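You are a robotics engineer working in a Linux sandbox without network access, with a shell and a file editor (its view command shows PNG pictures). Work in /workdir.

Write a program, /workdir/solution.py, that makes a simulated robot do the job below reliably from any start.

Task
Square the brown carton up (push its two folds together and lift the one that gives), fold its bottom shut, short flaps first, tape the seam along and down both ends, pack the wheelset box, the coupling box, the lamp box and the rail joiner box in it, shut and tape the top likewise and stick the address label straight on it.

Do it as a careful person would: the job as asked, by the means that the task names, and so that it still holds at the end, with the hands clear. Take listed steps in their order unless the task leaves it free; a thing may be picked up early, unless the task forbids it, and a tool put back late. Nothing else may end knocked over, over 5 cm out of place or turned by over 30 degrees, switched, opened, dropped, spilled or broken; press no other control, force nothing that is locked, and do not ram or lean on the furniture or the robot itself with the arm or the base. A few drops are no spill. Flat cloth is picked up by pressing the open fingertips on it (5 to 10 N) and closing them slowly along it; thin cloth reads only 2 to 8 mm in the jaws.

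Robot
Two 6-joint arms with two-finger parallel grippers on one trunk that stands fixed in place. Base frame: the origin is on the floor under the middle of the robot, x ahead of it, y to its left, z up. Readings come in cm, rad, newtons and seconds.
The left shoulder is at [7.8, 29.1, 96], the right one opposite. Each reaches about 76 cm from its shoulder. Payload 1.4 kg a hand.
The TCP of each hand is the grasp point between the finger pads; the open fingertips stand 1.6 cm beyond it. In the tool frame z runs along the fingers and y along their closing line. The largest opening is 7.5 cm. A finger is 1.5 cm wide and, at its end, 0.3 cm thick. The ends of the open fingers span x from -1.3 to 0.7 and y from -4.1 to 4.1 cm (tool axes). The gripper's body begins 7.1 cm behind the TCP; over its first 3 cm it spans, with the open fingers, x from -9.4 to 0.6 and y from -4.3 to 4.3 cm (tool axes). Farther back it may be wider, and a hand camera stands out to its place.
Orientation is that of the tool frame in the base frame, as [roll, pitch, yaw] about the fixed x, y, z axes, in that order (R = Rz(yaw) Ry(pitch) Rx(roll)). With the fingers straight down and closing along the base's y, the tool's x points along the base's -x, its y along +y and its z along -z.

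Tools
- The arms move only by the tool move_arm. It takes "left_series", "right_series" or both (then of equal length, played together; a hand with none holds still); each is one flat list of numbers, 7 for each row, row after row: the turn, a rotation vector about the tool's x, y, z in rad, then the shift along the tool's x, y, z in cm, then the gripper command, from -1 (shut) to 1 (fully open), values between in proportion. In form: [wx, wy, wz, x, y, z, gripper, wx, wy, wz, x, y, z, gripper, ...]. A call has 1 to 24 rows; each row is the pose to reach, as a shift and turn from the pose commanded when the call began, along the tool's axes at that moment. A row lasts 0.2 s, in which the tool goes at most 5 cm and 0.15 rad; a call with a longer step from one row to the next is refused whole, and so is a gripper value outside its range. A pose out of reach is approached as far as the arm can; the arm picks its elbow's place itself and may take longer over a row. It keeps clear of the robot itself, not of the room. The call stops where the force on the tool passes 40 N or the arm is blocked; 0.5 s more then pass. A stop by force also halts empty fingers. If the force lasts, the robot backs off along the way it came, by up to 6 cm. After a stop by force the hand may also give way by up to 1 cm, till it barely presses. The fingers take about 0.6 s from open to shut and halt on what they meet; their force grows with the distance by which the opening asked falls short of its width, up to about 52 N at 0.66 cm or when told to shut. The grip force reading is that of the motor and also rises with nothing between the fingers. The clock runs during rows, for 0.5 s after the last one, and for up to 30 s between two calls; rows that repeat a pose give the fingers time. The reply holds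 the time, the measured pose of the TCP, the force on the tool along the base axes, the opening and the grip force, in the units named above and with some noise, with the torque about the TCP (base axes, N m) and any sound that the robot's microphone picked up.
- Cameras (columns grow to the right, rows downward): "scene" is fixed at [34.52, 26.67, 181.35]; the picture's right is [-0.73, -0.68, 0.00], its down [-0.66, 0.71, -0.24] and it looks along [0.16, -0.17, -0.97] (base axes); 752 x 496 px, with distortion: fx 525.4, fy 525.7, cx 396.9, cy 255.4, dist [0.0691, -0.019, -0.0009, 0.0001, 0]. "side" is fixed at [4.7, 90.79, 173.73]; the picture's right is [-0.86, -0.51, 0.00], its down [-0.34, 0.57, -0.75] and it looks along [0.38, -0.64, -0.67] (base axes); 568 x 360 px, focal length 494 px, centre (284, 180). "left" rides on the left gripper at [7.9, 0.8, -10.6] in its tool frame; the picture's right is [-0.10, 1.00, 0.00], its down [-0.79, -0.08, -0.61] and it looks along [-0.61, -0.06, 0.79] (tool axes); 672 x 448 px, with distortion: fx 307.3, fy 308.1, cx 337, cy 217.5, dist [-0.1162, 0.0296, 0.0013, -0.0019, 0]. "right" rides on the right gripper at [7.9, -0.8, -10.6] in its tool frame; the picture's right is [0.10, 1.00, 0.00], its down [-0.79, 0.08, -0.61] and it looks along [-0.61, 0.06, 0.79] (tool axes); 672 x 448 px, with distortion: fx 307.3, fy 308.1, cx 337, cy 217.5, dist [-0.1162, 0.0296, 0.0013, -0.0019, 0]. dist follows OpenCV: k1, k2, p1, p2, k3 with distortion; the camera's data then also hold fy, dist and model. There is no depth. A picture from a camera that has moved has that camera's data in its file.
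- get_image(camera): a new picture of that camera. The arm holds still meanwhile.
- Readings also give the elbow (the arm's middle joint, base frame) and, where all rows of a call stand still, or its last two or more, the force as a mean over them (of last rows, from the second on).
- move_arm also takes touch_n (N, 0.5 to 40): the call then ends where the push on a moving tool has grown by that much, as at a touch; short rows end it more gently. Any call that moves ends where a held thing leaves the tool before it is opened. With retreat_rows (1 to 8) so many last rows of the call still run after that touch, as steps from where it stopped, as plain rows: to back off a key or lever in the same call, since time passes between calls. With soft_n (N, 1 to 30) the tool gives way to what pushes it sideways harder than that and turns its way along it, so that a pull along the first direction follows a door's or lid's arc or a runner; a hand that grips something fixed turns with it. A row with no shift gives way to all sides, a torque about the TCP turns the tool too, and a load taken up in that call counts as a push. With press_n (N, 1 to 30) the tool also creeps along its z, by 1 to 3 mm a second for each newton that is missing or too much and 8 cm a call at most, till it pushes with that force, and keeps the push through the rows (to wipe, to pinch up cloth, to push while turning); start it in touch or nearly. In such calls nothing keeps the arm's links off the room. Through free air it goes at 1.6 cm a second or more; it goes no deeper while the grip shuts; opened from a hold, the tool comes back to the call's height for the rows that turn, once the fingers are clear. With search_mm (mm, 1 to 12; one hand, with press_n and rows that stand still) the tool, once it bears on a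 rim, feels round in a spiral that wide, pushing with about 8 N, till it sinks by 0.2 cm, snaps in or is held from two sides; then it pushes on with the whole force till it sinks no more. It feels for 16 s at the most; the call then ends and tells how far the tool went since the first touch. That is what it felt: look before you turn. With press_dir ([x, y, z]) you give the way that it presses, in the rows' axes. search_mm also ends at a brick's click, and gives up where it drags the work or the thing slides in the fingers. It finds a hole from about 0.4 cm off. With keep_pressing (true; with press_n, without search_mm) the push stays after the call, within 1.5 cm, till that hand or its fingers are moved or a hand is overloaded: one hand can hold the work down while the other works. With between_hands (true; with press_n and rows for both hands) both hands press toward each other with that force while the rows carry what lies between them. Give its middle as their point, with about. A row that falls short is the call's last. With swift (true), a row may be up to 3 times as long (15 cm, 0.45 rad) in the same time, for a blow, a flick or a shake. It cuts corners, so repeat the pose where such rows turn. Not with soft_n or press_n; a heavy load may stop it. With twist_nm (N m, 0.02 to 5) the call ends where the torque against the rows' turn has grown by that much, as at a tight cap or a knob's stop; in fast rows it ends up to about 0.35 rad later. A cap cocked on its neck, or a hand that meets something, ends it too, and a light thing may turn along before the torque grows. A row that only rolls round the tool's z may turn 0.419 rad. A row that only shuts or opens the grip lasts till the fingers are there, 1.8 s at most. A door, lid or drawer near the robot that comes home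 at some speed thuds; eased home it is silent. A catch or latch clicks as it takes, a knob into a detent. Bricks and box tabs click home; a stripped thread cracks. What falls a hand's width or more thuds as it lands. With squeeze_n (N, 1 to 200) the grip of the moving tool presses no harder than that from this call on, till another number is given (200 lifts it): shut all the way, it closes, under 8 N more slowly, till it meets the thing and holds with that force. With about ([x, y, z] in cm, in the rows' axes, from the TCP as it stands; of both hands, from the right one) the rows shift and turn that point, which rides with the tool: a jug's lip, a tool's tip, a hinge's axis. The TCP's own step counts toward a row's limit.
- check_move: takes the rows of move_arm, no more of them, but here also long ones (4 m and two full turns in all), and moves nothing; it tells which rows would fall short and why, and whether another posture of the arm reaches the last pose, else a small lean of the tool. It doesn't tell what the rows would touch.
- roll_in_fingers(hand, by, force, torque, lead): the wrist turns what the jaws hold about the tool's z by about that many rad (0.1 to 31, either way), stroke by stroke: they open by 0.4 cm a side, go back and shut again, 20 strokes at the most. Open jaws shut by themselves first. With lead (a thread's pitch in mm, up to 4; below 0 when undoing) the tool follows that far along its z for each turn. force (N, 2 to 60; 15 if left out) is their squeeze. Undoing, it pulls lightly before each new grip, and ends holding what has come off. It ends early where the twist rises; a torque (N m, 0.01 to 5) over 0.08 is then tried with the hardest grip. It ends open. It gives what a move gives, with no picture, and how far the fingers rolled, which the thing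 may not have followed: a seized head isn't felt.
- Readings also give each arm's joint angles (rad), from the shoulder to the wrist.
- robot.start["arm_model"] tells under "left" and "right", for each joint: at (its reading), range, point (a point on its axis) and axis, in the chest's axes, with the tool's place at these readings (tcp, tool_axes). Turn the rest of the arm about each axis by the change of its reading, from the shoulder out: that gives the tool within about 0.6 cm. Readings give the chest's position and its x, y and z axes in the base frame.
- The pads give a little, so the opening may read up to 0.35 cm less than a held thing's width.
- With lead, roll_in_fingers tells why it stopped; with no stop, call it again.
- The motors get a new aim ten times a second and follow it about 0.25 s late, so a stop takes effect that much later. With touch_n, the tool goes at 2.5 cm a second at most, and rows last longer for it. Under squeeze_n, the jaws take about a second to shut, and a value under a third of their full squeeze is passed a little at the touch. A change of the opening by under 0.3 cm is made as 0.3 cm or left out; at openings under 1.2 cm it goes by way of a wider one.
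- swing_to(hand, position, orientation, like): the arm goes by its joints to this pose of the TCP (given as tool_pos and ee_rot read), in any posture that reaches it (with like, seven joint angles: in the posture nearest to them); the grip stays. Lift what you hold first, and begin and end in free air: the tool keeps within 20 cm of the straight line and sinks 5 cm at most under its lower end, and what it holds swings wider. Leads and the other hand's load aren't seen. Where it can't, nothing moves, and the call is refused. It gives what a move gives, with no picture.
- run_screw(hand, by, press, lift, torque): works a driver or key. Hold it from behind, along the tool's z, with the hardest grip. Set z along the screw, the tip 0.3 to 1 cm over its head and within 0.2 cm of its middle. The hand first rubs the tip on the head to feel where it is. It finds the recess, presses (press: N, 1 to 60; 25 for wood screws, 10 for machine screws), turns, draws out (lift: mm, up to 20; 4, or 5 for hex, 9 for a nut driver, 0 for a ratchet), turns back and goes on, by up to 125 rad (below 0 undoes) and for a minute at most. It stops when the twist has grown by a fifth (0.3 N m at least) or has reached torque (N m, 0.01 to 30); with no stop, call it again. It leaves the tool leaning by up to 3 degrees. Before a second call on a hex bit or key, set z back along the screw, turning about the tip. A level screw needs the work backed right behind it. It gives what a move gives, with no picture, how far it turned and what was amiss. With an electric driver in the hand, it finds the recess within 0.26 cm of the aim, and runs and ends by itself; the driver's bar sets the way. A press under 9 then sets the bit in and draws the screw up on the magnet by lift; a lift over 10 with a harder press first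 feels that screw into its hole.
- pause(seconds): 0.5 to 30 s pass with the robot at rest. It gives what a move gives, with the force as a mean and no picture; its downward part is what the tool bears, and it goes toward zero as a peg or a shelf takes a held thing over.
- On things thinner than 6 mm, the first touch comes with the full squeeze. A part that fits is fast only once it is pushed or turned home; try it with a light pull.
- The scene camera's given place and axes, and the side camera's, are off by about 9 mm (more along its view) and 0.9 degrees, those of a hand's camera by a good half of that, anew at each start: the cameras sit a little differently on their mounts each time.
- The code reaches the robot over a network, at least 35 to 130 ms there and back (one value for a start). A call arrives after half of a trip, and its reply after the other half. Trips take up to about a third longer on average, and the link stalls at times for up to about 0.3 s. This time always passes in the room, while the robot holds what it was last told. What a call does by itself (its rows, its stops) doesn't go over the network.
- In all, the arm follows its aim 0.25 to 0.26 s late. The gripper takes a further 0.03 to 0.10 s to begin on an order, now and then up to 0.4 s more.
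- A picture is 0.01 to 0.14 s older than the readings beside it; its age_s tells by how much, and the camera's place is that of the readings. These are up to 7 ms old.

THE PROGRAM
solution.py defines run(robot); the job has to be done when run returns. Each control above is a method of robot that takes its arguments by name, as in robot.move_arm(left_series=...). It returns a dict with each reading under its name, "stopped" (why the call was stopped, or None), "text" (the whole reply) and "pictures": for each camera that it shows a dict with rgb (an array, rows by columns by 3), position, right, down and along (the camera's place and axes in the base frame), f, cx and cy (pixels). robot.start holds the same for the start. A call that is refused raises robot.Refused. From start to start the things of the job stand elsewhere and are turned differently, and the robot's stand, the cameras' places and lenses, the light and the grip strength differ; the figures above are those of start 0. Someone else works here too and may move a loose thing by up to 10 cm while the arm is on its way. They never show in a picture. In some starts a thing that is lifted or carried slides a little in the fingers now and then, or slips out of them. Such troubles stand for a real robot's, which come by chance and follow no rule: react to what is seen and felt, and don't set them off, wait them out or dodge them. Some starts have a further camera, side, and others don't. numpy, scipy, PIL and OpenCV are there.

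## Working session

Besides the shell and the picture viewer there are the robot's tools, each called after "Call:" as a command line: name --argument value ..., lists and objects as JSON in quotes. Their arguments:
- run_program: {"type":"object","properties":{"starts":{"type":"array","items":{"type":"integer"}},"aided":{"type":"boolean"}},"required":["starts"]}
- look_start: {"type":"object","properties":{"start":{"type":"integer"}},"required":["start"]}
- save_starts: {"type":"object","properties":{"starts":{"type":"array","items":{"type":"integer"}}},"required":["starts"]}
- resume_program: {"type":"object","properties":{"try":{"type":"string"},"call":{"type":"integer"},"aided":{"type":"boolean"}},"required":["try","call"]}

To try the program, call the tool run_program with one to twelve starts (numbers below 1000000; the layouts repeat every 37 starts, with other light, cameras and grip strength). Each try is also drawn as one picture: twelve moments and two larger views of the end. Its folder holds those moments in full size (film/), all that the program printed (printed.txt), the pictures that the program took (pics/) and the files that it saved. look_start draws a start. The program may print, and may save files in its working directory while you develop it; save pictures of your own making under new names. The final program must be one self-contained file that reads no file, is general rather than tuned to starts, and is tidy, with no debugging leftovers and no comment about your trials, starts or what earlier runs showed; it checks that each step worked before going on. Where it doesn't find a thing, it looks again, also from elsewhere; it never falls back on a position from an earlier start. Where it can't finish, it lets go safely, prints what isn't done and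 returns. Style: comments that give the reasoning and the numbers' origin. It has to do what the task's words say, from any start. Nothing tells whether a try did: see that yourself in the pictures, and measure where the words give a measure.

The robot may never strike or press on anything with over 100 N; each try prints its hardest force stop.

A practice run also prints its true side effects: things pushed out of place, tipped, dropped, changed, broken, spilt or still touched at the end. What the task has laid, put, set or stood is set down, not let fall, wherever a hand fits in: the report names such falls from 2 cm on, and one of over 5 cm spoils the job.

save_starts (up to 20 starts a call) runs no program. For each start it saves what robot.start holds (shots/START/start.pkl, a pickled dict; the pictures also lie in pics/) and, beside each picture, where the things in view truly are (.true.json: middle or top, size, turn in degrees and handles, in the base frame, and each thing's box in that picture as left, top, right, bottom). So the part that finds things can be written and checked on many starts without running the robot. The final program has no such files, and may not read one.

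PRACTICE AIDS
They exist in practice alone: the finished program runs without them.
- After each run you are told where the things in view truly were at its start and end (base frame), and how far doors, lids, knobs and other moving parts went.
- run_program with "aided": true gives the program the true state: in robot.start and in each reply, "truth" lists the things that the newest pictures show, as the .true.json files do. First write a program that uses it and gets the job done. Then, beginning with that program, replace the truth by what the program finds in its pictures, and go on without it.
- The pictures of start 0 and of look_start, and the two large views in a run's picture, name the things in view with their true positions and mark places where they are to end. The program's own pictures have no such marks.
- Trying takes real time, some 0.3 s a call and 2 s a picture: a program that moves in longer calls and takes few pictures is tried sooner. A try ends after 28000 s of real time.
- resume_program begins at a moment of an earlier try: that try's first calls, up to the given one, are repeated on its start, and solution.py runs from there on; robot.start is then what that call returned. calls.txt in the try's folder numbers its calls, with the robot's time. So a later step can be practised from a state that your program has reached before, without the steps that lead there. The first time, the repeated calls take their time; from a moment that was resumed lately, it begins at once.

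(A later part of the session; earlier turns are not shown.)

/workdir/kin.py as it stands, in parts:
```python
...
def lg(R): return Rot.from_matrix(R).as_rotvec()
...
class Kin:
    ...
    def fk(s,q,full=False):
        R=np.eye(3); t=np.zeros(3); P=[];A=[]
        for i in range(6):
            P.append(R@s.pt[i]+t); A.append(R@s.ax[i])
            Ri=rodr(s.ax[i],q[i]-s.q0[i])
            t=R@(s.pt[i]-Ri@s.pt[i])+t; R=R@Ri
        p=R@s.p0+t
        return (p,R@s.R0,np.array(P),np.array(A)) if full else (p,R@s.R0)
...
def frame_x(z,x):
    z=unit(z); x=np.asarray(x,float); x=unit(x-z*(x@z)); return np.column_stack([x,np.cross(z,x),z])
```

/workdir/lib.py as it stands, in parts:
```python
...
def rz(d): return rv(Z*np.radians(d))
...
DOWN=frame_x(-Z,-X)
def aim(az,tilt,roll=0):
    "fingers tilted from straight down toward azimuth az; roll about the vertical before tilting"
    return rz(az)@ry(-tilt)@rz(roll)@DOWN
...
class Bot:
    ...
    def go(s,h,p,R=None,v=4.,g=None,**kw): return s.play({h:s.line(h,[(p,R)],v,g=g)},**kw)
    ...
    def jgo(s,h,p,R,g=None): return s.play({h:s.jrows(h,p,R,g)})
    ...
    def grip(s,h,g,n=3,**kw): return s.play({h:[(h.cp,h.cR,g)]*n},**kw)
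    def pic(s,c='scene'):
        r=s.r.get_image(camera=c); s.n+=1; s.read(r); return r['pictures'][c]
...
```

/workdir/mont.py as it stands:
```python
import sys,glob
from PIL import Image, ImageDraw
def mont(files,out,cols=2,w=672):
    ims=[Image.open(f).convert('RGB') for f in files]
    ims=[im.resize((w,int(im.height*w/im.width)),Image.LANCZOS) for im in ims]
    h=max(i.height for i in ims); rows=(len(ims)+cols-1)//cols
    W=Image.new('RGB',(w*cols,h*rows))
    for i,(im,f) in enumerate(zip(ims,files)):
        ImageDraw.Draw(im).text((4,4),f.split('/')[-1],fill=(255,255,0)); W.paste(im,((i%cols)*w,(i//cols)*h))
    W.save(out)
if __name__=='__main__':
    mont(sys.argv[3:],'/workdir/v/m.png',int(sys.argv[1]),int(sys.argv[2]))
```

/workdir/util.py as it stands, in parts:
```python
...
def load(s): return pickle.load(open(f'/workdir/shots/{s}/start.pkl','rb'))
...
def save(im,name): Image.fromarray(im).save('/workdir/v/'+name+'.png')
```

View /workdir/v/m.png

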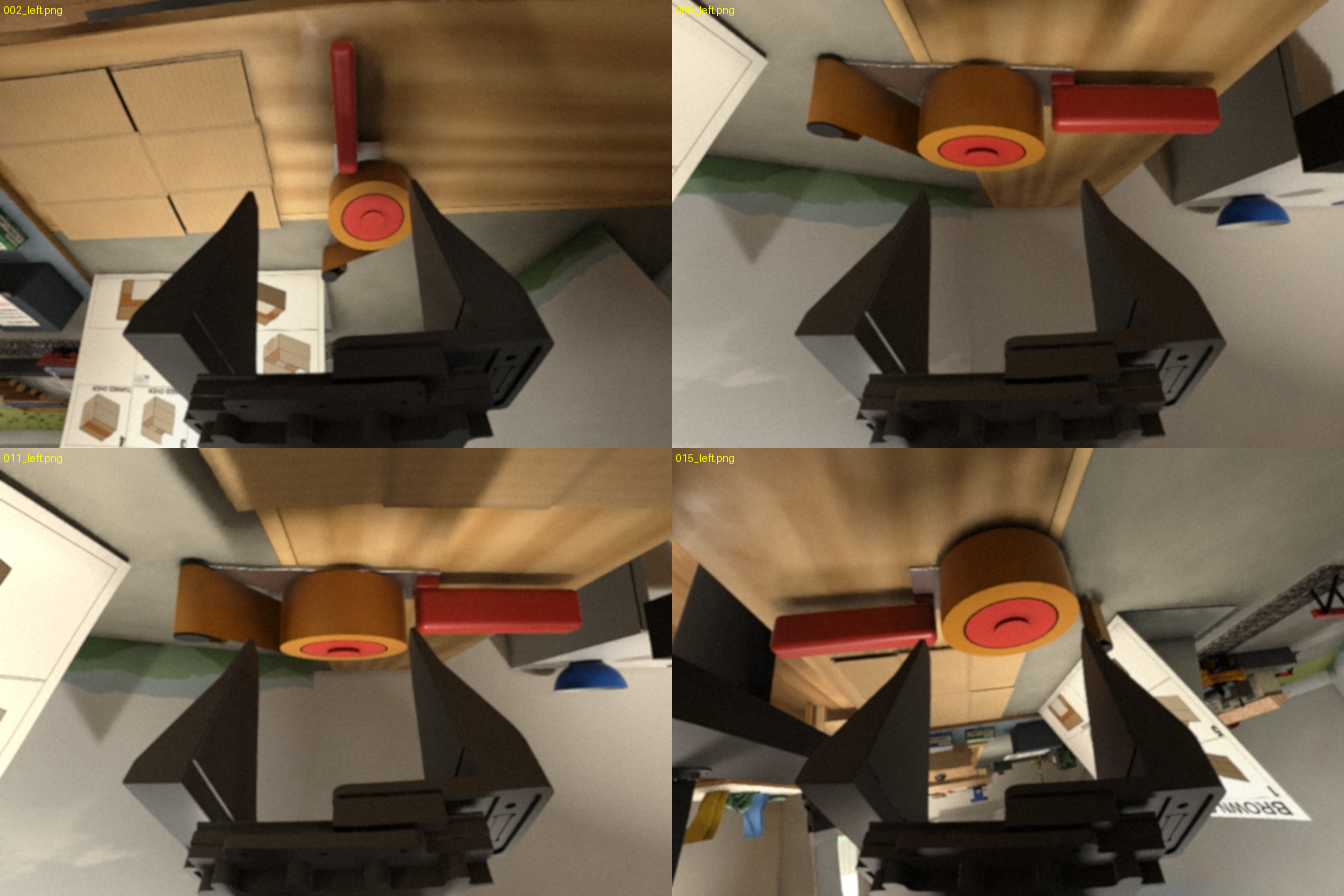

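```bash
cd /workdir; python3 -c "
import pickle,numpy as np
np.set_printoptions(precision=3,suppress=True)
from util import *
m=load(31)['arm_model']['left']
for k,v in m.items(): print(k,np.array(v))
from kin import *
k=Kin(m,np.array(load(31)['chest position']))
p,R,P,A=k.fk(np.zeros(6),True); print(p,R,P,A,sep='\n')
p,R,P,A=k.fk(np.array([0,0,np.pi/2,0,np.pi/2,0]),True); print(p,R,P,A,sep='\n')
"
```

```text
at [0.693 0.153 0.    1.458 1.529 1.571 0.69 ]
range [[-2.583  3.019]
 [-1.536  2.059]
 [ 0.     0.   ]
 [ 0.035  3.054]
 [-1.536  1.536]
 [ 0.035  3.107]
 [-2.059  2.059]]
point [[ 6.   30.   -4.09]
 [ 7.54 28.72  0.  ]
 [ 7.54 28.72  0.  ]
 [10.64 26.14 26.09]
 [29.67 10.36 31.09]
 [32.72  7.83 23.69]
 [29.69 10.35 20.16]]
axis [[ 0.     0.    -1.   ]
 [ 0.638  0.77   0.   ]
 [ 0.     0.     0.   ]
 [ 0.638  0.77   0.   ]
 [ 0.638  0.77   0.   ]
 [ 0.77  -0.638  0.002]
 [-0.002  0.001  1.   ]]
slides [False False False False False False False]
tcp [25.31 10.35  7.05]
tool_axes [[-1.     0.002 -0.002]
 [ 0.002  1.    -0.001]
 [ 0.002 -0.001 -1.   ]]
[  6.384  13.371 154.304]
[[ 1. -0.  0.]
 [ 0.  0. -1.]
 [ 0.  1.  0.]]
[[  5.99   30.     91.91 ]
 [  7.992  29.998  96.   ]
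 [  7.992  29.992 122.4  ]
 [  1.991  29.998 146.898]
 [ -1.962  29.999 154.303]
 [  1.985  26.475 154.306]]
[[ 0.  0. -1.]
 [ 0.  1.  0.]
 [ 0.  1.  0.]
 [ 0.  1. -0.]
 [-1.  0. -0.]
 [-0.  1. -0.]]
[ 56.523  29.998 124.008]
[[ 0. -0.  1.]
 [ 0.  1.  0.]
 [-1.  0.  0.]]
[[  5.99   30.     91.91 ]
 [  7.992  29.998  96.   ]
 [  7.992  29.992 122.4  ]
 [ 32.489  29.998 128.401]
 [ 39.895  29.998 132.353]
 [ 43.419  30.001 128.407]]
[[ 0.  0. -1.]
 [ 0.  1.  0.]
 [ 0.  1.  0.]
 [ 0.  1. -0.]
 [-0.  0.  1.]
 [-1. -0. -0.]]
```

```bash
cd /workdir; cat > aik.py <<'EOF'
import numpy as np
from kin import rv,lg,unit,frame,frame_x
LO=np.array([-2.583,-1.536,.035,-1.536,.035,-2.059]); HI=np.array([3.019,2.059,3.054,1.536,3.107,2.059])
def wrap(a): return (a+np.pi)%(2*np.pi)-np.pi
def aik(side,p,R):
    "side +1 left; p (...,3) R (...,3,3) -> q (...,6), margin (rad, reach shortfall counts), points"
    p=np.asarray(p,float); x,z=R[...,0],R[...,2]
    W=p-16.63*z-4.4*x-np.array([6,30*side,96])
    az=np.arctan2(W[...,1],W[...,0]); c,s=np.cos(az),np.sin(az)
    zr=z[...,0]*c+z[...,1]*s; zl=-z[...,0]*s+z[...,1]*c
    a=np.arctan2(zr,z[...,2]); q6=np.pi/2+np.arcsin(np.clip(zl,-1,1))
    r=np.hypot(W[...,0],W[...,1])-2-7.4*np.sin(a); h=W[...,2]-7.4*np.cos(a)
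    D=np.hypot(r,h); l1,l2=26.4,np.hypot(6,24.5); off=np.arctan2(6,24.5)
    ce=(D*D-l1*l1-l2*l2)/(2*l1*l2); e=np.arccos(np.clip(ce,-1,1))
    q2=np.arctan2(r,h)-np.arctan2(l2*np.sin(e),l1+l2*np.cos(e)); q4=e+off; q5=wrap(a-q2-q4)
    ax=np.stack([-np.cos(a)*c,-np.cos(a)*s,np.sin(a)],-1)
    q7=np.arctan2((np.cross(x,-ax)*z).sum(-1),(x*-ax).sum(-1))
    q=np.stack([-az,q2,q4,q5,q6,q7],-1)
    m=np.minimum(np.minimum(q-LO,HI-q).min(-1),(50.5-D)*.08)
    return q,m,D
if __name__=='__main__':
    from util import *; from kin import *
    k=Kin(load(31)['arm_model']['left'],np.array(load(31)['chest position']))
    rng=np.random.default_rng(0)
    for i in range(5):
        q=np.array([0,.3,1.5,0,1.57,0])+rng.uniform(-1,1,6)*[1,.5,.8,1.2,1.2,2]
        p,R=k.fk(q); print((aik(1,p,R)[0]-q).round(3))
EOF
python3 aik.py
cat > s1.py <<'EOF'
from aik import *
from lib import rx,ry,rz,X,Y,Z,A
import itertools
def path(c,psi,top,gA,gB,flip,al,a=3.,mirror=1):
    s=rz(psi)@Y; out=[]
    for u,zz,g in [(-12,-5,gA),(-12,1.2,gA),(-6,1.2,gA+(gB-gA)*.25),(0,1.2,(gA+gB)/2),(6,1.2,gA+(gB-gA)*.75),(12,1.2,gB),(12,-6,gB),(12,-6,40)]:
        g=np.radians(g); gx=-s*np.sin(g)-Z*np.cos(g); gy=-s*np.cos(g)+Z*np.sin(g); gz=np.cross(gx,gy)*mirror
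        rol=A(c[0],c[1],top+zz)+s*u
        p=rol+gx*(a-23.5)+gy*3.3-gz*.6
        t=np.radians(al); z=-gz*np.cos(t)+gx*np.sin(t); x=flip*(gx*np.cos(t)+gz*np.sin(t))
        out.append((p,np.column_stack([x,np.cross(z,x),z])))
    return np.array([o[0] for o in out]),np.array([o[1] for o in out])
if __name__=='__main__':
  for mirror in (1,-1):
   for flip in (1,-1):
    res=[]
    for psi,al,cx,cy in itertools.product(range(-180,180,15),(-40,-20,0,20,40,60),(42,46,50,54),(8,15,22,29)):
        m=min(aik(1,*path((cx,cy),psi,top,-5,55,flip,al,mirror=mirror))[1].min() for top in (90.5,96.5))
        res.append((round(m,2),psi,al,cx,cy))
    res.sort(reverse=True); print('mirror',mirror,'flip',flip)
    seen=set()
    for r in res:
        if r[0]>-.15 and (r[1],) not in seen: seen.add((r[1],)); print('  ',*r)
EOF
python3 s1.py
```

```text
[ 0.    -0.001  0.001 -0.    -0.    -0.   ]
[ 0. -0.  0. -0.  0.  0.]
[ 0. -0. -0.  0.  0. -0.]
[-0.    -0.001  0.001 -0.     0.     0.   ]
[ 0.  0.  0. -0. -0.  0.]
mirror 1 flip 1
   0.68 -30 0 50 8
   0.62 -15 0 54 22
   0.59 0 0 54 29
   0.52 -45 0 42 8
   0.42 15 20 42 29
   0.24 30 0 50 29
   0.11 -60 0 42 8
   -0.04 45 0 50 29
mirror 1 flip -1
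mirror -1 flip 1
   0.66 165 0 54 15
   0.62 150 0 54 8
   0.62 -180 0 54 29
   0.45 -165 0 50 29
   0.41 135 0 50 8
   0.29 120 0 46 8
   0.25 -150 0 42 29
   -0.01 105 0 46 8
   -0.08 -135 0 42 29
   -0.11 90 0 42 8
mirror -1 flip -1
```

```bash
cd /workdir
cat > solution.py <<'EOF'
import sys; sys.path.insert(0,'/workdir')
from lib import *
from aik import aik
def tcp(tip,R): return np.array(tip)-1.6*R[:,2]
def tip(h): return h.p+1.6*h.Rm[:,2]
def run(robot):
    b=Bot(robot); L,R=b.L,b.R
    b.verbose=False
    def st(tag):
        g=b.T['red tape gun']; print(b.n,tag,'F',L.F,'M',L.M,'err',L.p-L.cp,np.degrees(lg(L.Rm@L.cR.T)).round(1),'w',L.w,g['handles'][0],g['yaw'],g['tilt'],b.T['brown carton']['centre'])
    g=b.T['red tape gun']; H=A(*g['handles'][0]); G=rz(g['yaw'])
    b.jgo(L,H+Z*9,G@DOWN,1); b.go(L,H-Z*.5); b.grip(L,-1); st('grip')
    P=A(43,38,82.4); G=rz(95)
    b.go(L,P,G@DOWN); st('turned'); b.grip(L,1); b.go(L,P+Z*9)
    g=b.T['red tape gun']; H=A(*g['handles'][0]); G=rz(g['yaw']); P=H+G@X*4-Z*.8
    b.jgo(L,P+Z*9,G@rz(180)@DOWN); b.go(L,P); st('at'); b.grip(L,-1); st('grip2'); b.pic('left')
    b.go(L,P+Z*8,v=2); st('lift'); b.pic('side')
    def pose(rol,gam,psi=-15):
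        s=rz(psi)@Y; g=np.radians(gam); gx=-s*np.sin(g)-Z*np.cos(g); gy=-s*np.cos(g)+Z*np.sin(g); gz=np.cross(gx,gy)
        return rol+gx*(4-23.5)+gy*3.3-gz*.8,frame_x(-gz,gx)
    c=A(*b.T['brown carton']['centre'])
    b.go(L,P+Z*18)
    b.jgo(L,*pose(c+A(0,0,12),20)); st('upright')
    b.jgo(R,c+A(2,-17,8),aim(60,45,-60),-1)
    b.pic('side'); b.pic('right')
    b.mem['c']=c
EOF
```

```text
(no output)
```

Call:
run_program --starts '[20]' --aided true

```text
start 20: the program ran to its end; ended at 30 s after 17 calls; force stops 0; side effects: pk gun is still touched; picture: runs/020_start20/film.png
truly, at the start (base frame, cm): brown carton middle [45.2, 13.0, 80.2], turned -92.0 degrees; wheelset box middle [46.0, -22.9, 83.1], turned -3.0 degrees; brown carton inside top [41.2, 13.1, 87.6], turned -92.0 degrees; coupling box middle [45.4, -32.3, 82.6], turned -1.0 degrees; lamp box middle [56.3, -23.4, 82.8], turned -5.0 degrees; rail joiner box middle [55.5, -32.8, 82.7], turned -5.0 degrees; address label middle [67.7, -28.8, 88.9], turned -93.0 degrees; brown carton left bottom flap middle [37.4, 16.5, 80.8], turned to 0.0 degrees (shut 90.0, open 0.0); brown carton front bottom flap middle [36.9, 13.3, 80.2], turned to 0.0 degrees (shut 90.0, open 0.0); brown carton left wall middle [45.3, 16.2, 80.8], turned to 2.0 degrees (shut 90.0, open 0.0); red tape gun middle [51.0, 36.2, 82.9], turned 4.0 degrees; brown carton left top flap middle [53.1, 16.0, 80.8], turned to 0.0 degrees (shut 90.0, open 0.0); brown carton front top flap middle [53.4, 12.7, 80.2], turned to 0.0 degrees (shut 90.0, open 0.0); brown carton back bottom flap middle [36.4, -1.2, 81.1], turned to 0.0 degrees (shut 90.0, open 0.0); brown carton back wall middle [44.6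, -1.5, 81.1], turned to 178.0 degrees (shut 90.0, open 0.0); brown carton right bottom flap middle [36.7, -4.5, 80.4], turned to -0.0 degrees (shut 90.0, open 0.0)
truly, at the end (base frame, cm): brown carton middle [45.2, 13.0, 80.2], turned -92.0 degrees; wheelset box middle [46.0, -22.9, 83.1], turned -3.0 degrees; brown carton inside top [41.2, 13.1, 87.6], turned -92.0 degrees; coupling box middle [45.4, -32.3, 82.6], turned -1.0 degrees; lamp box middle [56.3, -23.4, 82.8], turned -5.0 degrees; rail joiner box middle [55.5, -32.8, 82.7], turned -5.0 degrees; address label middle [67.7, -28.8, 88.9], turned -93.0 degrees; brown carton back wall middle [44.6, -1.5, 81.1], turned to 178.0 degrees (shut 90.0, open 0.0); red tape gun middle [44.1, 13.7, 105.9], turned -113.0 degrees; brown carton back top flap middle [52.9, -1.8, 81.1], turned to 0.0 degrees (shut 90.0, open 0.0); brown carton back bottom flap middle [36.4, -1.2, 81.1], turned to 0.0 degrees (shut 90.0, open 0.0); brown carton front top flap middle [53.4, 12.7, 80.2], turned to 0.0 degrees (shut 90.0, open 0.0); brown carton front bottom flap middle [36.9, 13.3, 80.2], turned to 0.0 degrees (shut 90.0, open 0.0); brown carton left wall middle [45.3, 16.2, 80.8], turned to 2.0 degrees (shut 90.0, open 0.0); brown carton left top flap middle [53.1, 16.0, 80.8], turned to 0.0 degrees (shut 90.0, open 0.0); brown carton left bottom flap middle [37.4, 16.5, 80.8], turned to 0.0 degrees (shut 90.0, open 0.0)
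truly, parts that move: brown carton left bottom flap turns from 90 (shut) to 0 (open) degrees: 0 at the start, 0 to 0 on the way, 0 at the end; brown carton front bottom flap turns from 90 (shut) to 0 (open) degrees: 0 at the start, 0 to 0 on the way, 0 at the end; brown carton left wall turns from 90 (shut) to 0 (open) degrees: 2 at the start, 2 to 2 on the way, 2 at the end; brown carton left top flap turns from 90 (shut) to 0 (open) degrees: 0 at the start, 0 to 0 on the way, 0 at the end; brown carton front top flap turns from 90 (shut) to 0 (open) degrees: 0 at the start, 0 to 0 on the way, 0 at the end; brown carton back bottom flap turns from 90 (shut) to 0 (open) degrees: 0 at the start, 0 to 0 on the way, 0 at the end; brown carton back wall turns from 90 (shut) to 0 (open) degrees: 178 at the start, 178 to 178 on the way, 178 at the end; brown carton right bottom flap turns from 90 (shut) to 0 (open) degrees: -0 at the start, -0 to -0 on the way, -0 at the end
3 grip F [ 0.9 -0.5  1.5] M [ 0.14  0.07 -0.06] err [ 0.16  0.08 -0.19] [ 0.1 -0.1 -0. ] w 2.18 [41.8, 33.9, 82.9] 2.0 0 [45.2, 13.0, 80.2]
4 turned F [ 2.  -0.5  0.1] M [ 0.34  0.05 -0.2 ] err [ 0.54  0.51 -0.02] [ 1.9 -1.  -1.2] w 2.18 [43.4, 38.5, 83.2] 91.0 4 [45.2, 13.0, 80.2]
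8 at F [-0.7  0.2  0.4] M [0.   0.   0.03] err [-0.01  0.08  0.05] [0.2 0.  0.3] w 7.47 [43.7, 38.6, 82.9] 92.0 0 [45.2, 13.0, 80.2]
9 grip2 F [1.2 0.2 3.2] M [-0.03  0.14  0.09] err [-0.17  0.03  0.06] [0.3 0.2 0.3] w 2.18 [43.5, 38.5, 82.9] 91.0 0 [45.2, 13.0, 80.2]
11 lift F [ 0.4 -0.1 -4.8] M [-0.27 -0.08 -0.02] err [-0.33 -0.52 -0.56] [-1.6  0.3  0.1] w 2.18 [43.3, 37.9, 90.3] 90.0 3 [45.2, 13.0, 80.2]
14 upright F [ 1.6 -0.9 -4. ] M [ 0.13 -0.1   0.  ] err [-0.39  0.22 -2.09] [ 2.7  4.4 -0.1] w 2.18 [45.6, 17.7, 114.4] -113.0 88 [45.2, 13.0, 80.2]
```

```bash
cd /workdir; python3 mont.py 2 672 $(ls runs/020*/pics/*.png | tail -4)
```

```text
(no output)
```

View /workdir/v/m.png

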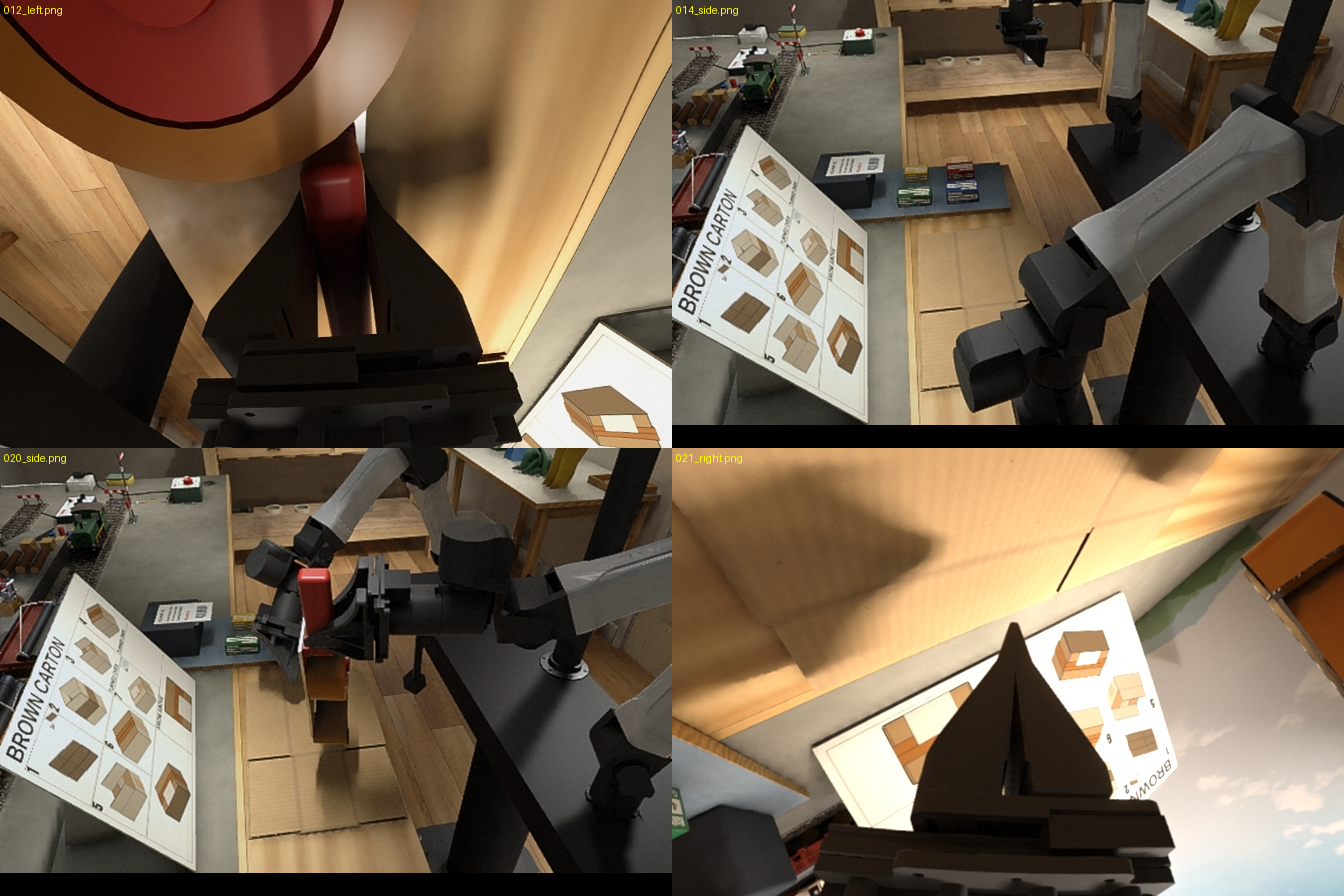

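```bash
cd /workdir; cat > solution.py <<'EOF'
import sys; sys.path.insert(0,'/workdir')
from lib import *
from aik import aik
def tcp(tip,R): return np.array(tip)-1.6*R[:,2]
def tip(h): return h.p+1.6*h.Rm[:,2]
def run(robot):
    b=Bot(robot); L,R=b.L,b.R
    b.verbose=False
    def rol(): return L.p+L.Rm@A(19.5,0,.8)+L.Rm@A(0,3.3,0)
    def st(tag):
        g=b.T['red tape gun']; print(b.n,tag,'F',L.F,'M',L.M,'err',np.degrees(lg(L.Rm@L.cR.T)).round(1),'rol',rol(),g['centre'],b.T['brown carton']['centre'],[k for k in b.T if 'tape' in k and 'gun' not in k])
    def pose(rol,gam,psi=-5):
        s=rz(psi)@Y; g=np.radians(gam); gx=-s*np.sin(g)-Z*np.cos(g); gy=-s*np.cos(g)+Z*np.sin(g); gz=np.cross(gx,gy)
        return rol+gx*(4-23.5)+gy*3.3-gz*.8,frame_x(-gz,gx)
    c=A(*b.T['brown carton']['centre'])
    RR=aim(70,30,0)
    b.go(R,tcp(c+A(-5,-22,3),RR),RR); b.go(R,tcp(c+A(-5,-22,0),RR),v=.5,touch_n=4); b.grip(R,-1,6,press_n=8,press_dir=list(R.cR.T@-Z),keep_pressing=True)
    b.go(L,*pose(c+A(0,-5,7),25)); st('above'); b.pic('right')
    b.go(L,L.cp-Z*6,v=.5,touch_n=3); st('touch')
    z=rol()[2]; P=L.cp+Z*2; 
    b.go(L,*pose(c+A(0,-5,3),25)); st('on'); b.pic('right')
    b.go(L,*pose(c+A(0,0,3),25),v=1); st('5'); b.pic('right')
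    b.go(L,*pose(c+A(0,6,3),25),v=1); st('11'); b.pic('right')
    b.go(L,*pose(c+A(0,8,7),25),v=1); st('up'); b.pic('right'); b.pic('side')
EOF
```

```text
(no output)
```

Call:
resume_program --try "020_start20" --call 15 --aided true

```text
start 20: the program ran to its end; ended at 46 s after 15 calls; force stops 0; side effects: carton back is still touched; pk gun is still touched; picture: runs/021_start20/film.png
truly, at the start (base frame, cm): brown carton middle [45.2, 13.0, 80.2], turned -92.0 degrees; wheelset box middle [46.0, -22.9, 83.1], turned -3.0 degrees; brown carton inside top [41.2, 13.1, 87.6], turned -92.0 degrees; coupling box middle [45.4, -32.3, 82.6], turned -1.0 degrees; lamp box middle [56.3, -23.4, 82.8], turned -5.0 degrees; rail joiner box middle [55.5, -32.8, 82.7], turned -5.0 degrees; address label middle [67.7, -28.8, 88.9], turned -93.0 degrees; brown carton left bottom flap middle [37.4, 16.5, 80.8], turned to 0.0 degrees (shut 90.0, open 0.0); brown carton front bottom flap middle [36.9, 13.3, 80.2], turned to 0.0 degrees (shut 90.0, open 0.0); brown carton left wall middle [45.3, 16.2, 80.8], turned to 2.0 degrees (shut 90.0, open 0.0); red tape gun middle [51.0, 36.2, 82.9], turned 4.0 degrees; brown carton left top flap middle [53.1, 16.0, 80.8], turned to 0.0 degrees (shut 90.0, open 0.0); brown carton front top flap middle [53.4, 12.7, 80.2], turned to 0.0 degrees (shut 90.0, open 0.0); brown carton back bottom flap middle [36.4, -1.2, 81.1], turned to 0.0 degrees (shut 90.0, open 0.0); brown carton back wall middle [44.6, -1.5, 81.1], turned to 178.0 degrees (shut 90.0, open 0.0); brown carton right bottom flap middle [36.7, -4.5, 80.4], turned to -0.0 degrees (shut 90.0, open 0.0)
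truly, at the end (base frame, cm): brown carton middle [45.2, 13.0, 80.5], turned -92.0 degrees; wheelset box middle [46.0, -22.9, 83.1], turned -3.0 degrees; brown carton inside top [41.2, 12.9, 88.0], turned -92.0 degrees; coupling box middle [45.4, -32.3, 82.6], turned -1.0 degrees; lamp box middle [56.3, -23.4, 82.8], turned -5.0 degrees; rail joiner box middle [55.5, -32.8, 82.7], turned -5.0 degrees; address label middle [67.7, -28.8, 88.9], turned -93.0 degrees; brown carton right bottom flap middle [36.7, -4.5, 80.2], turned to 0.1 degrees (shut 90.0, open 0.0); brown carton right wall middle [44.5, -4.8, 80.2], turned to 2.0 degrees (shut 90.0, open 0.0); red tape gun middle [44.1, 23.0, 100.8], turned -99.0 degrees; brown carton back bottom flap middle [36.4, -1.2, 80.9], turned to 0.0 degrees (shut 90.0, open 0.0); brown carton back wall middle [44.7, -1.5, 80.9], turned to 178.0 degrees (shut 90.0, open 0.0); brown carton right top flap middle [52.4, -5.0, 80.2], turned to -0.0 degrees (shut 90.0, open 0.0); brown carton back top flap middle [52.9, -1.8, 80.9], turned to 0.0 degrees (shut 90.0, open 0.0); brown carton front bottom flap middle [36.9, 13.3, 80.5], turned to -0.0 degrees (shut 90.0, open 0.0); spares board middle [56.8, -28.2, 80.7], turned -93.0 degrees
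truly, parts that move: brown carton left bottom flap turns from 90 (shut) to 0 (open) degrees: 0 at the start, 0 to 0 on the way, 0 at the end; brown carton front bottom flap turns from 90 (shut) to 0 (open) degrees: 0 at the start, 0 to 0 on the way, -0 at the end; brown carton left wall turns from 90 (shut) to 0 (open) degrees: 2 at the start, 2 to 2 on the way, 2 at the end; brown carton left top flap turns from 90 (shut) to 0 (open) degrees: 0 at the start, 0 to 0 on the way, 0 at the end; brown carton front top flap turns from 90 (shut) to 0 (open) degrees: 0 at the start, 0 to 0 on the way, 0 at the end; brown carton back bottom flap turns from 90 (shut) to 0 (open) degrees: 0 at the start, 0 to 0 on the way, 0 at the end; brown carton back wall turns from 90 (shut) to 0 (open) degrees: 178 at the start, 178 to 178 on the way, 178 at the end; brown carton right bottom flap turns from 90 (shut) to 0 (open) degrees: -0 at the start, -0 to 0.1 on the way, 0.1 at the end
   stopped stopped in row 7 (right hand): the force on the tool changed by as much as 
19 above F [ 0.   0.1 -2.7] M [ 0.19  0.01 -0.04] err [ 6.3  8.4 -0.3] rol [42.65 10.71 82.56] [42.9, 10.8, 98.4] [45.2, 13.0, 80.5] []
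   stopped stopped in row 4 (left hand): the force on the tool changed by as much as w
21 touch F [ 0.1  0.2 -0.7] M [ 0.04 -0.04  0.03] err [0. 0. 0.] rol [42.58 10.9  81.75] [42.9, 10.8, 97.7] [45.2, 13.0, 80.5] []
22 on F [ 0.1 -0.2 -1.8] M [0.15 0.   0.  ] err [ 2.5  2.8 -0.1] rol [45.72  8.81 81.76] [44.4, 9.9, 97.7] [45.2, 13.0, 80.5] []
24 5 F [ 1.5  0.  -3.7] M [ 0.13 -0.1  -0.01] err [2.  2.7 0.1] rol [45.68 13.61 81.79] [44.4, 14.8, 97.7] [45.2, 13.0, 80.5] []
26 11 F [-0.3 -0.6 -3.5] M [ 0.17 -0.07  0.02] err [1.4 2.8 0. ] rol [45.6  19.44 81.8 ] [44.3, 20.8, 97.7] [45.2, 13.0, 80.5] []
28 up F [ 1.  -1.2 -3.1] M [ 0.17 -0.09  0.01] err [1.3 4.2 0.1] rol [44.94 21.55 85.02] [44.1, 22.9, 100.8] [45.2, 13.0, 80.5] []
```

```bash
cd /workdir; python3 mont.py 2 672 $(ls runs/021*/pics/*.png | tail -6)
```

```text
(no output)
```

View /workdir/v/m.png

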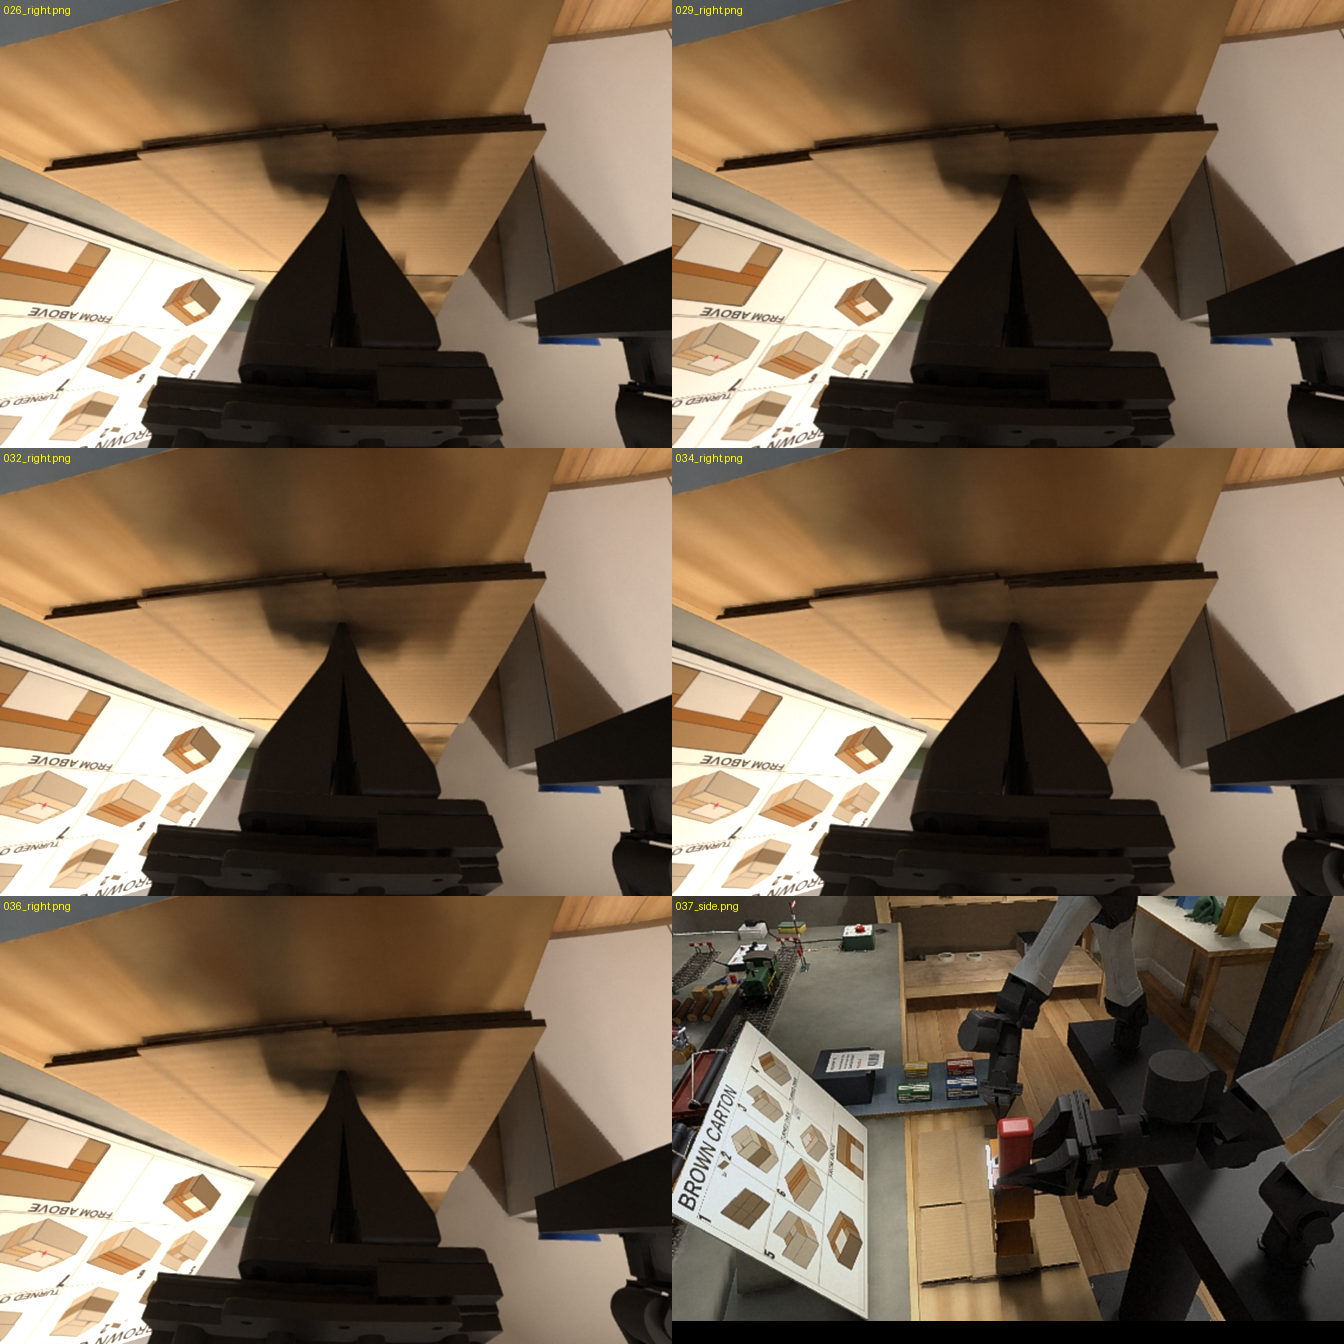

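```bash
cd /workdir; cat > solution.py <<'EOF'
import sys; sys.path.insert(0,'/workdir')
from lib import *
from aik import aik
def tcp(tip,R): return np.array(tip)-1.6*R[:,2]
def tip(h): return h.p+1.6*h.Rm[:,2]
def run(robot):
    b=Bot(robot); L,R=b.L,b.R
    b.verbose=False
    def rol(): return L.p+L.Rm@A(19.5,0,.8)+L.Rm@A(0,3.3,0)
    def st(tag):
        g=b.T['red tape gun']; print(b.n,tag,'F',L.F,'M',L.M,'err',np.degrees(lg(L.Rm@L.cR.T)).round(1),'rol',rol(),g['centre'],b.T['brown carton']['centre'],[k for k in b.T if 'tape' in k and 'gun' not in k])
    def pose(rol,gam,psi=-5):
        s=rz(psi)@Y; g=np.radians(gam); gx=-s*np.sin(g)-Z*np.cos(g); gy=-s*np.cos(g)+Z*np.sin(g); gz=np.cross(gx,gy)
        return rol+gx*(4-23.5)+gy*3.3-gz*.8,frame_x(-gz,gx)
    c=A(*b.T['brown carton']['centre'])
    RR=aim(80,35,0)
    b.go(R,tcp(c+A(-2,-17,2),RR),RR,g=1); b.grip(R,1,10,press_n=8,press_dir=list(R.cR.T@-Z),keep_pressing=True);st('held')
    b.go(L,*pose(c+A(0,-6,7),25)); st('above'); b.pic('right')
    b.go(L,*pose(c+A(0,-6,0),25),v=1); st('on'); b.pic('right')
    b.go(L,*pose(c+A(0,-1,0),25),v=1); st('5'); b.pic('right')
    b.go(L,*pose(c+A(0,5,0),25),v=1); st('11'); b.pic('right')
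    b.go(L,*pose(c+A(0,7,7),25),v=1); st('up'); b.pic('right'); b.pic('side')
EOF
```

```text
(no output)
```

Call:
resume_program --try "020_start20" --call 15 --aided true

```text
start 20: the program ran to its end; ended at 45 s after 13 calls; force stops 0; side effects: carton back bottom is still touched; pk gun is still touched; picture: runs/022_start20/film.png
truly, at the start (base frame, cm): brown carton middle [45.2, 13.0, 80.2], turned -92.0 degrees; wheelset box middle [46.0, -22.9, 83.1], turned -3.0 degrees; brown carton inside top [41.2, 13.1, 87.6], turned -92.0 degrees; coupling box middle [45.4, -32.3, 82.6], turned -1.0 degrees; lamp box middle [56.3, -23.4, 82.8], turned -5.0 degrees; rail joiner box middle [55.5, -32.8, 82.7], turned -5.0 degrees; address label middle [67.7, -28.8, 88.9], turned -93.0 degrees; brown carton left bottom flap middle [37.4, 16.5, 80.8], turned to 0.0 degrees (shut 90.0, open 0.0); brown carton front bottom flap middle [36.9, 13.3, 80.2], turned to 0.0 degrees (shut 90.0, open 0.0); brown carton left wall middle [45.3, 16.2, 80.8], turned to 2.0 degrees (shut 90.0, open 0.0); red tape gun middle [51.0, 36.2, 82.9], turned 4.0 degrees; brown carton left top flap middle [53.1, 16.0, 80.8], turned to 0.0 degrees (shut 90.0, open 0.0); brown carton front top flap middle [53.4, 12.7, 80.2], turned to 0.0 degrees (shut 90.0, open 0.0); brown carton back bottom flap middle [36.4, -1.2, 81.1], turned to 0.0 degrees (shut 90.0, open 0.0); brown carton back wall middle [44.6, -1.5, 81.1], turned to 178.0 degrees (shut 90.0, open 0.0); brown carton right bottom flap middle [36.7, -4.5, 80.4], turned to -0.0 degrees (shut 90.0, open 0.0)
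truly, at the end (base frame, cm): brown carton middle [45.2, 13.0, 80.5], turned -92.0 degrees; wheelset box middle [46.0, -22.9, 83.1], turned -3.0 degrees; brown carton inside top [41.2, 12.9, 88.0], turned -92.0 degrees; coupling box middle [45.4, -32.3, 82.6], turned -1.0 degrees; lamp box middle [56.3, -23.4, 82.8], turned -5.0 degrees; rail joiner box middle [55.5, -32.8, 82.7], turned -5.0 degrees; address label middle [67.7, -28.8, 88.9], turned -93.0 degrees; brown carton right wall middle [44.5, -4.7, 80.2], turned to 2.0 degrees (shut 90.0, open 0.0); brown carton back wall middle [44.6, -1.5, 80.9], turned to 178.0 degrees (shut 90.0, open 0.0); brown carton right bottom flap middle [36.7, -4.4, 80.2], turned to 0.0 degrees (shut 90.0, open 0.0); brown carton back bottom flap middle [36.4, -1.2, 80.9], turned to 0.4 degrees (shut 90.0, open 0.0); red tape gun middle [44.0, 21.7, 101.0], turned -100.0 degrees; brown carton right top flap middle [52.4, -5.0, 80.2], turned to -0.0 degrees (shut 90.0, open 0.0); brown carton back top flap middle [52.9, -1.8, 80.9], turned to 0.0 degrees (shut 90.0, open 0.0); brown carton front bottom flap middle [36.9, 13.3, 80.5], turned to 0.1 degrees (shut 90.0, open 0.0); brown carton front top flap middle [53.4, 12.7, 80.5], turned to -0.0 degrees (shut 90.0, open 0.0)
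truly, parts that move: brown carton left bottom flap turns from 90 (shut) to 0 (open) degrees: 0 at the start, 0 to 0 on the way, 0 at the end; brown carton front bottom flap turns from 90 (shut) to 0 (open) degrees: 0 at the start, 0 to 0.1 on the way, 0.1 at the end; brown carton left wall turns from 90 (shut) to 0 (open) degrees: 2 at the start, 2 to 2 on the way, 2 at the end; brown carton left top flap turns from 90 (shut) to 0 (open) degrees: 0 at the start, 0 to 0 on the way, 0 at the end; brown carton front top flap turns from 90 (shut) to 0 (open) degrees: 0 at the start, 0 to 0 on the way, -0 at the end; brown carton back bottom flap turns from 90 (shut) to 0 (open) degrees: 0 at the start, 0 to 0.4 on the way, 0.4 at the end; brown carton back wall turns from 90 (shut) to 0 (open) degrees: 178 at the start, 178 to 178 on the way, 178 at the end; brown carton right bottom flap turns from 90 (shut) to 0 (open) degrees: -0 at the start, -0 to 0.1 on the way, 0 at the end
17 held F [ 1.1  0.5 -3.8] M [ 0.13 -0.05 -0.01] err [ 2.7  4.4 -0.1] rol [44.85 13.68 90.03] [44.1, 13.7, 105.9] [45.2, 13.0, 80.5] []
18 above F [ 1.1  0.  -2.3] M [ 0.22  0.04 -0.01] err [ 4.   4.2 -0.3] rol [45.03  8.51 84.99] [44.1, 9.2, 100.8] [45.2, 13.0, 80.5] []
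20 on F [-0.5 -0.1  3.2] M [-0.01  0.14  0.01] err [-1.5 -1.9 -0. ] rol [47.63  6.28 81.63] [45.1, 8.4, 97.6] [45.2, 13.0, 80.5] []
22 5 F [ 1.1 -1.1  1.4] M [-0.19 -0.1  -0.01] err [-2.3 -2.1 -0.3] rol [47.73 10.83 81.72] [45.1, 13.1, 97.7] [45.2, 13.0, 80.5] []
24 11 F [ 1.7 -0.9  0.1] M [-0.1  -0.05  0.03] err [-1.4 -1.4 -0.1] rol [47.27 17.17 81.22] [44.9, 19.2, 97.2] [45.2, 13.0, 80.2] []
26 up F [-1.1 -0.5 -5.8] M [ 0.14 -0.07 -0.02] err [1.2 4.5 0.1] rol [44.81 20.34 85.19] [44.0, 21.7, 101.0] [45.2, 13.0, 80.5] []
```

```bash
cd /workdir; cat > last.sh <<'EOF'
#!/bin/bash
# montage of last N pictures of the newest run: last.sh N COLS W [pattern]
d=$(ls -d runs/* | tail -1); python3 mont.py $2 $3 $(ls $d/pics/*$4*.png | tail -$1)
EOF
chmod +x last.sh; ./last.sh 6 2 600
```

```text
(no output)
```

View /workdir/v/m.png

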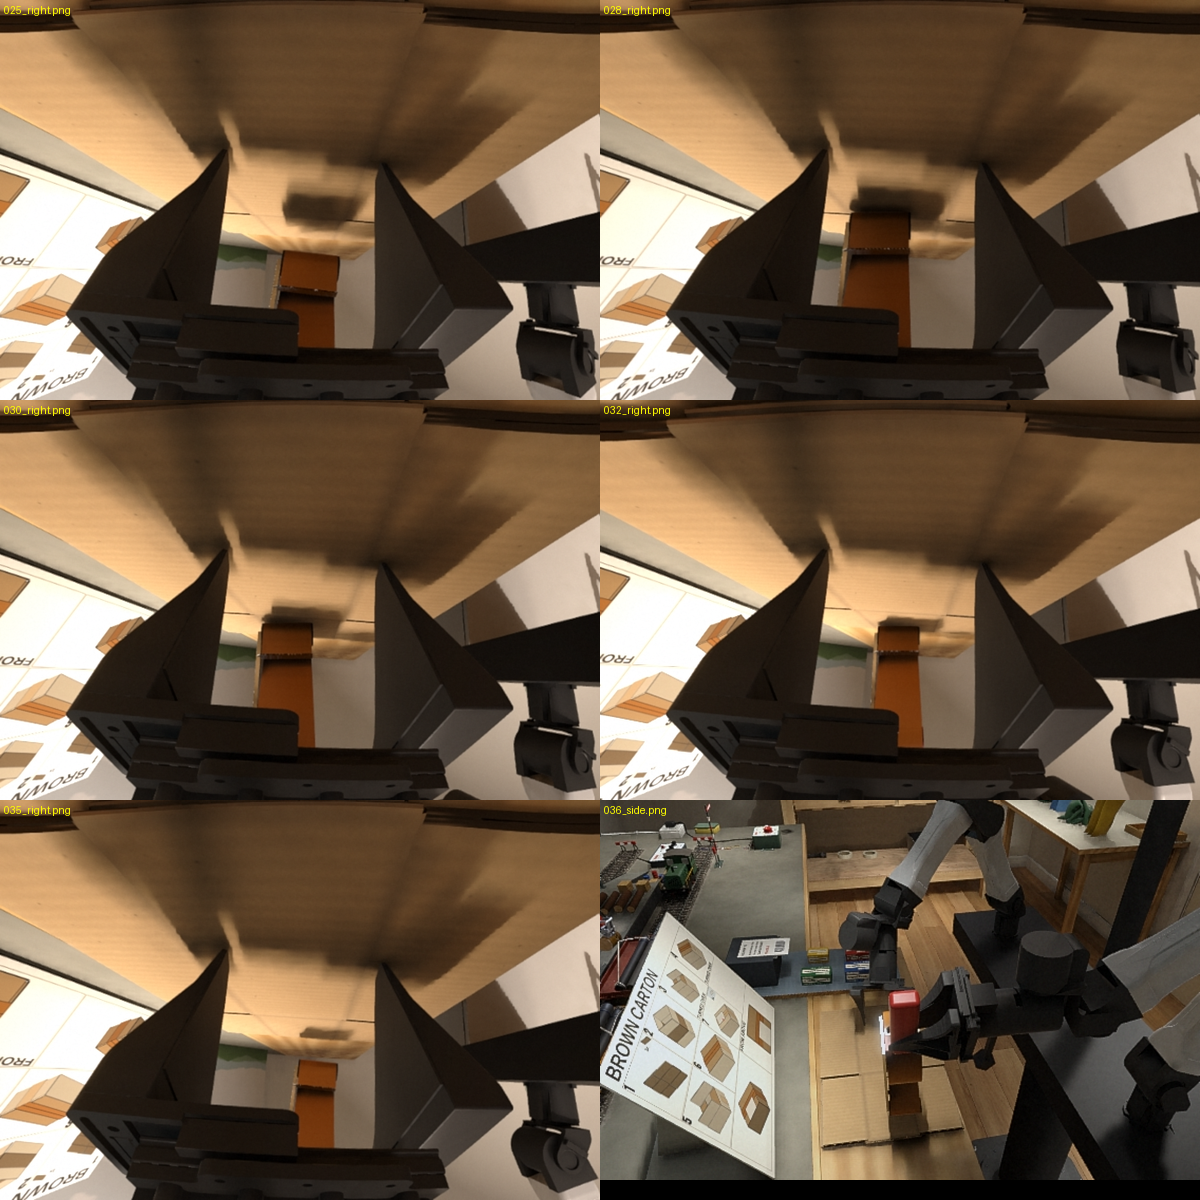

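```bash
cd /workdir; python3 -c "
from PIL import Image
import glob
a=Image.open('runs/022_start20/pics/028_right.png').crop((240,190,400,350)).resize((640,640),Image.LANCZOS)
b=Image.open('runs/020_start20/pics/021_right.png').crop((552,60,672,260)).resize((384,640),Image.LANCZOS)
c=Image.open('runs/003_start32/pics/009_left.png').crop((120,40,280,170)).resize((640,520),Image.LANCZOS)
W=Image.new('RGB',(1664,640)); W.paste(a,(0,0)); W.paste(b,(640,0)); W.paste(c,(1024,0)); W=W.point(lambda v:int(255*(v/255)**.7)); W.save('v/a.png')
"; python3 mont.py 2 672 runs/003*/pics/{004,006}_left.png
```

```text
(no output)
```

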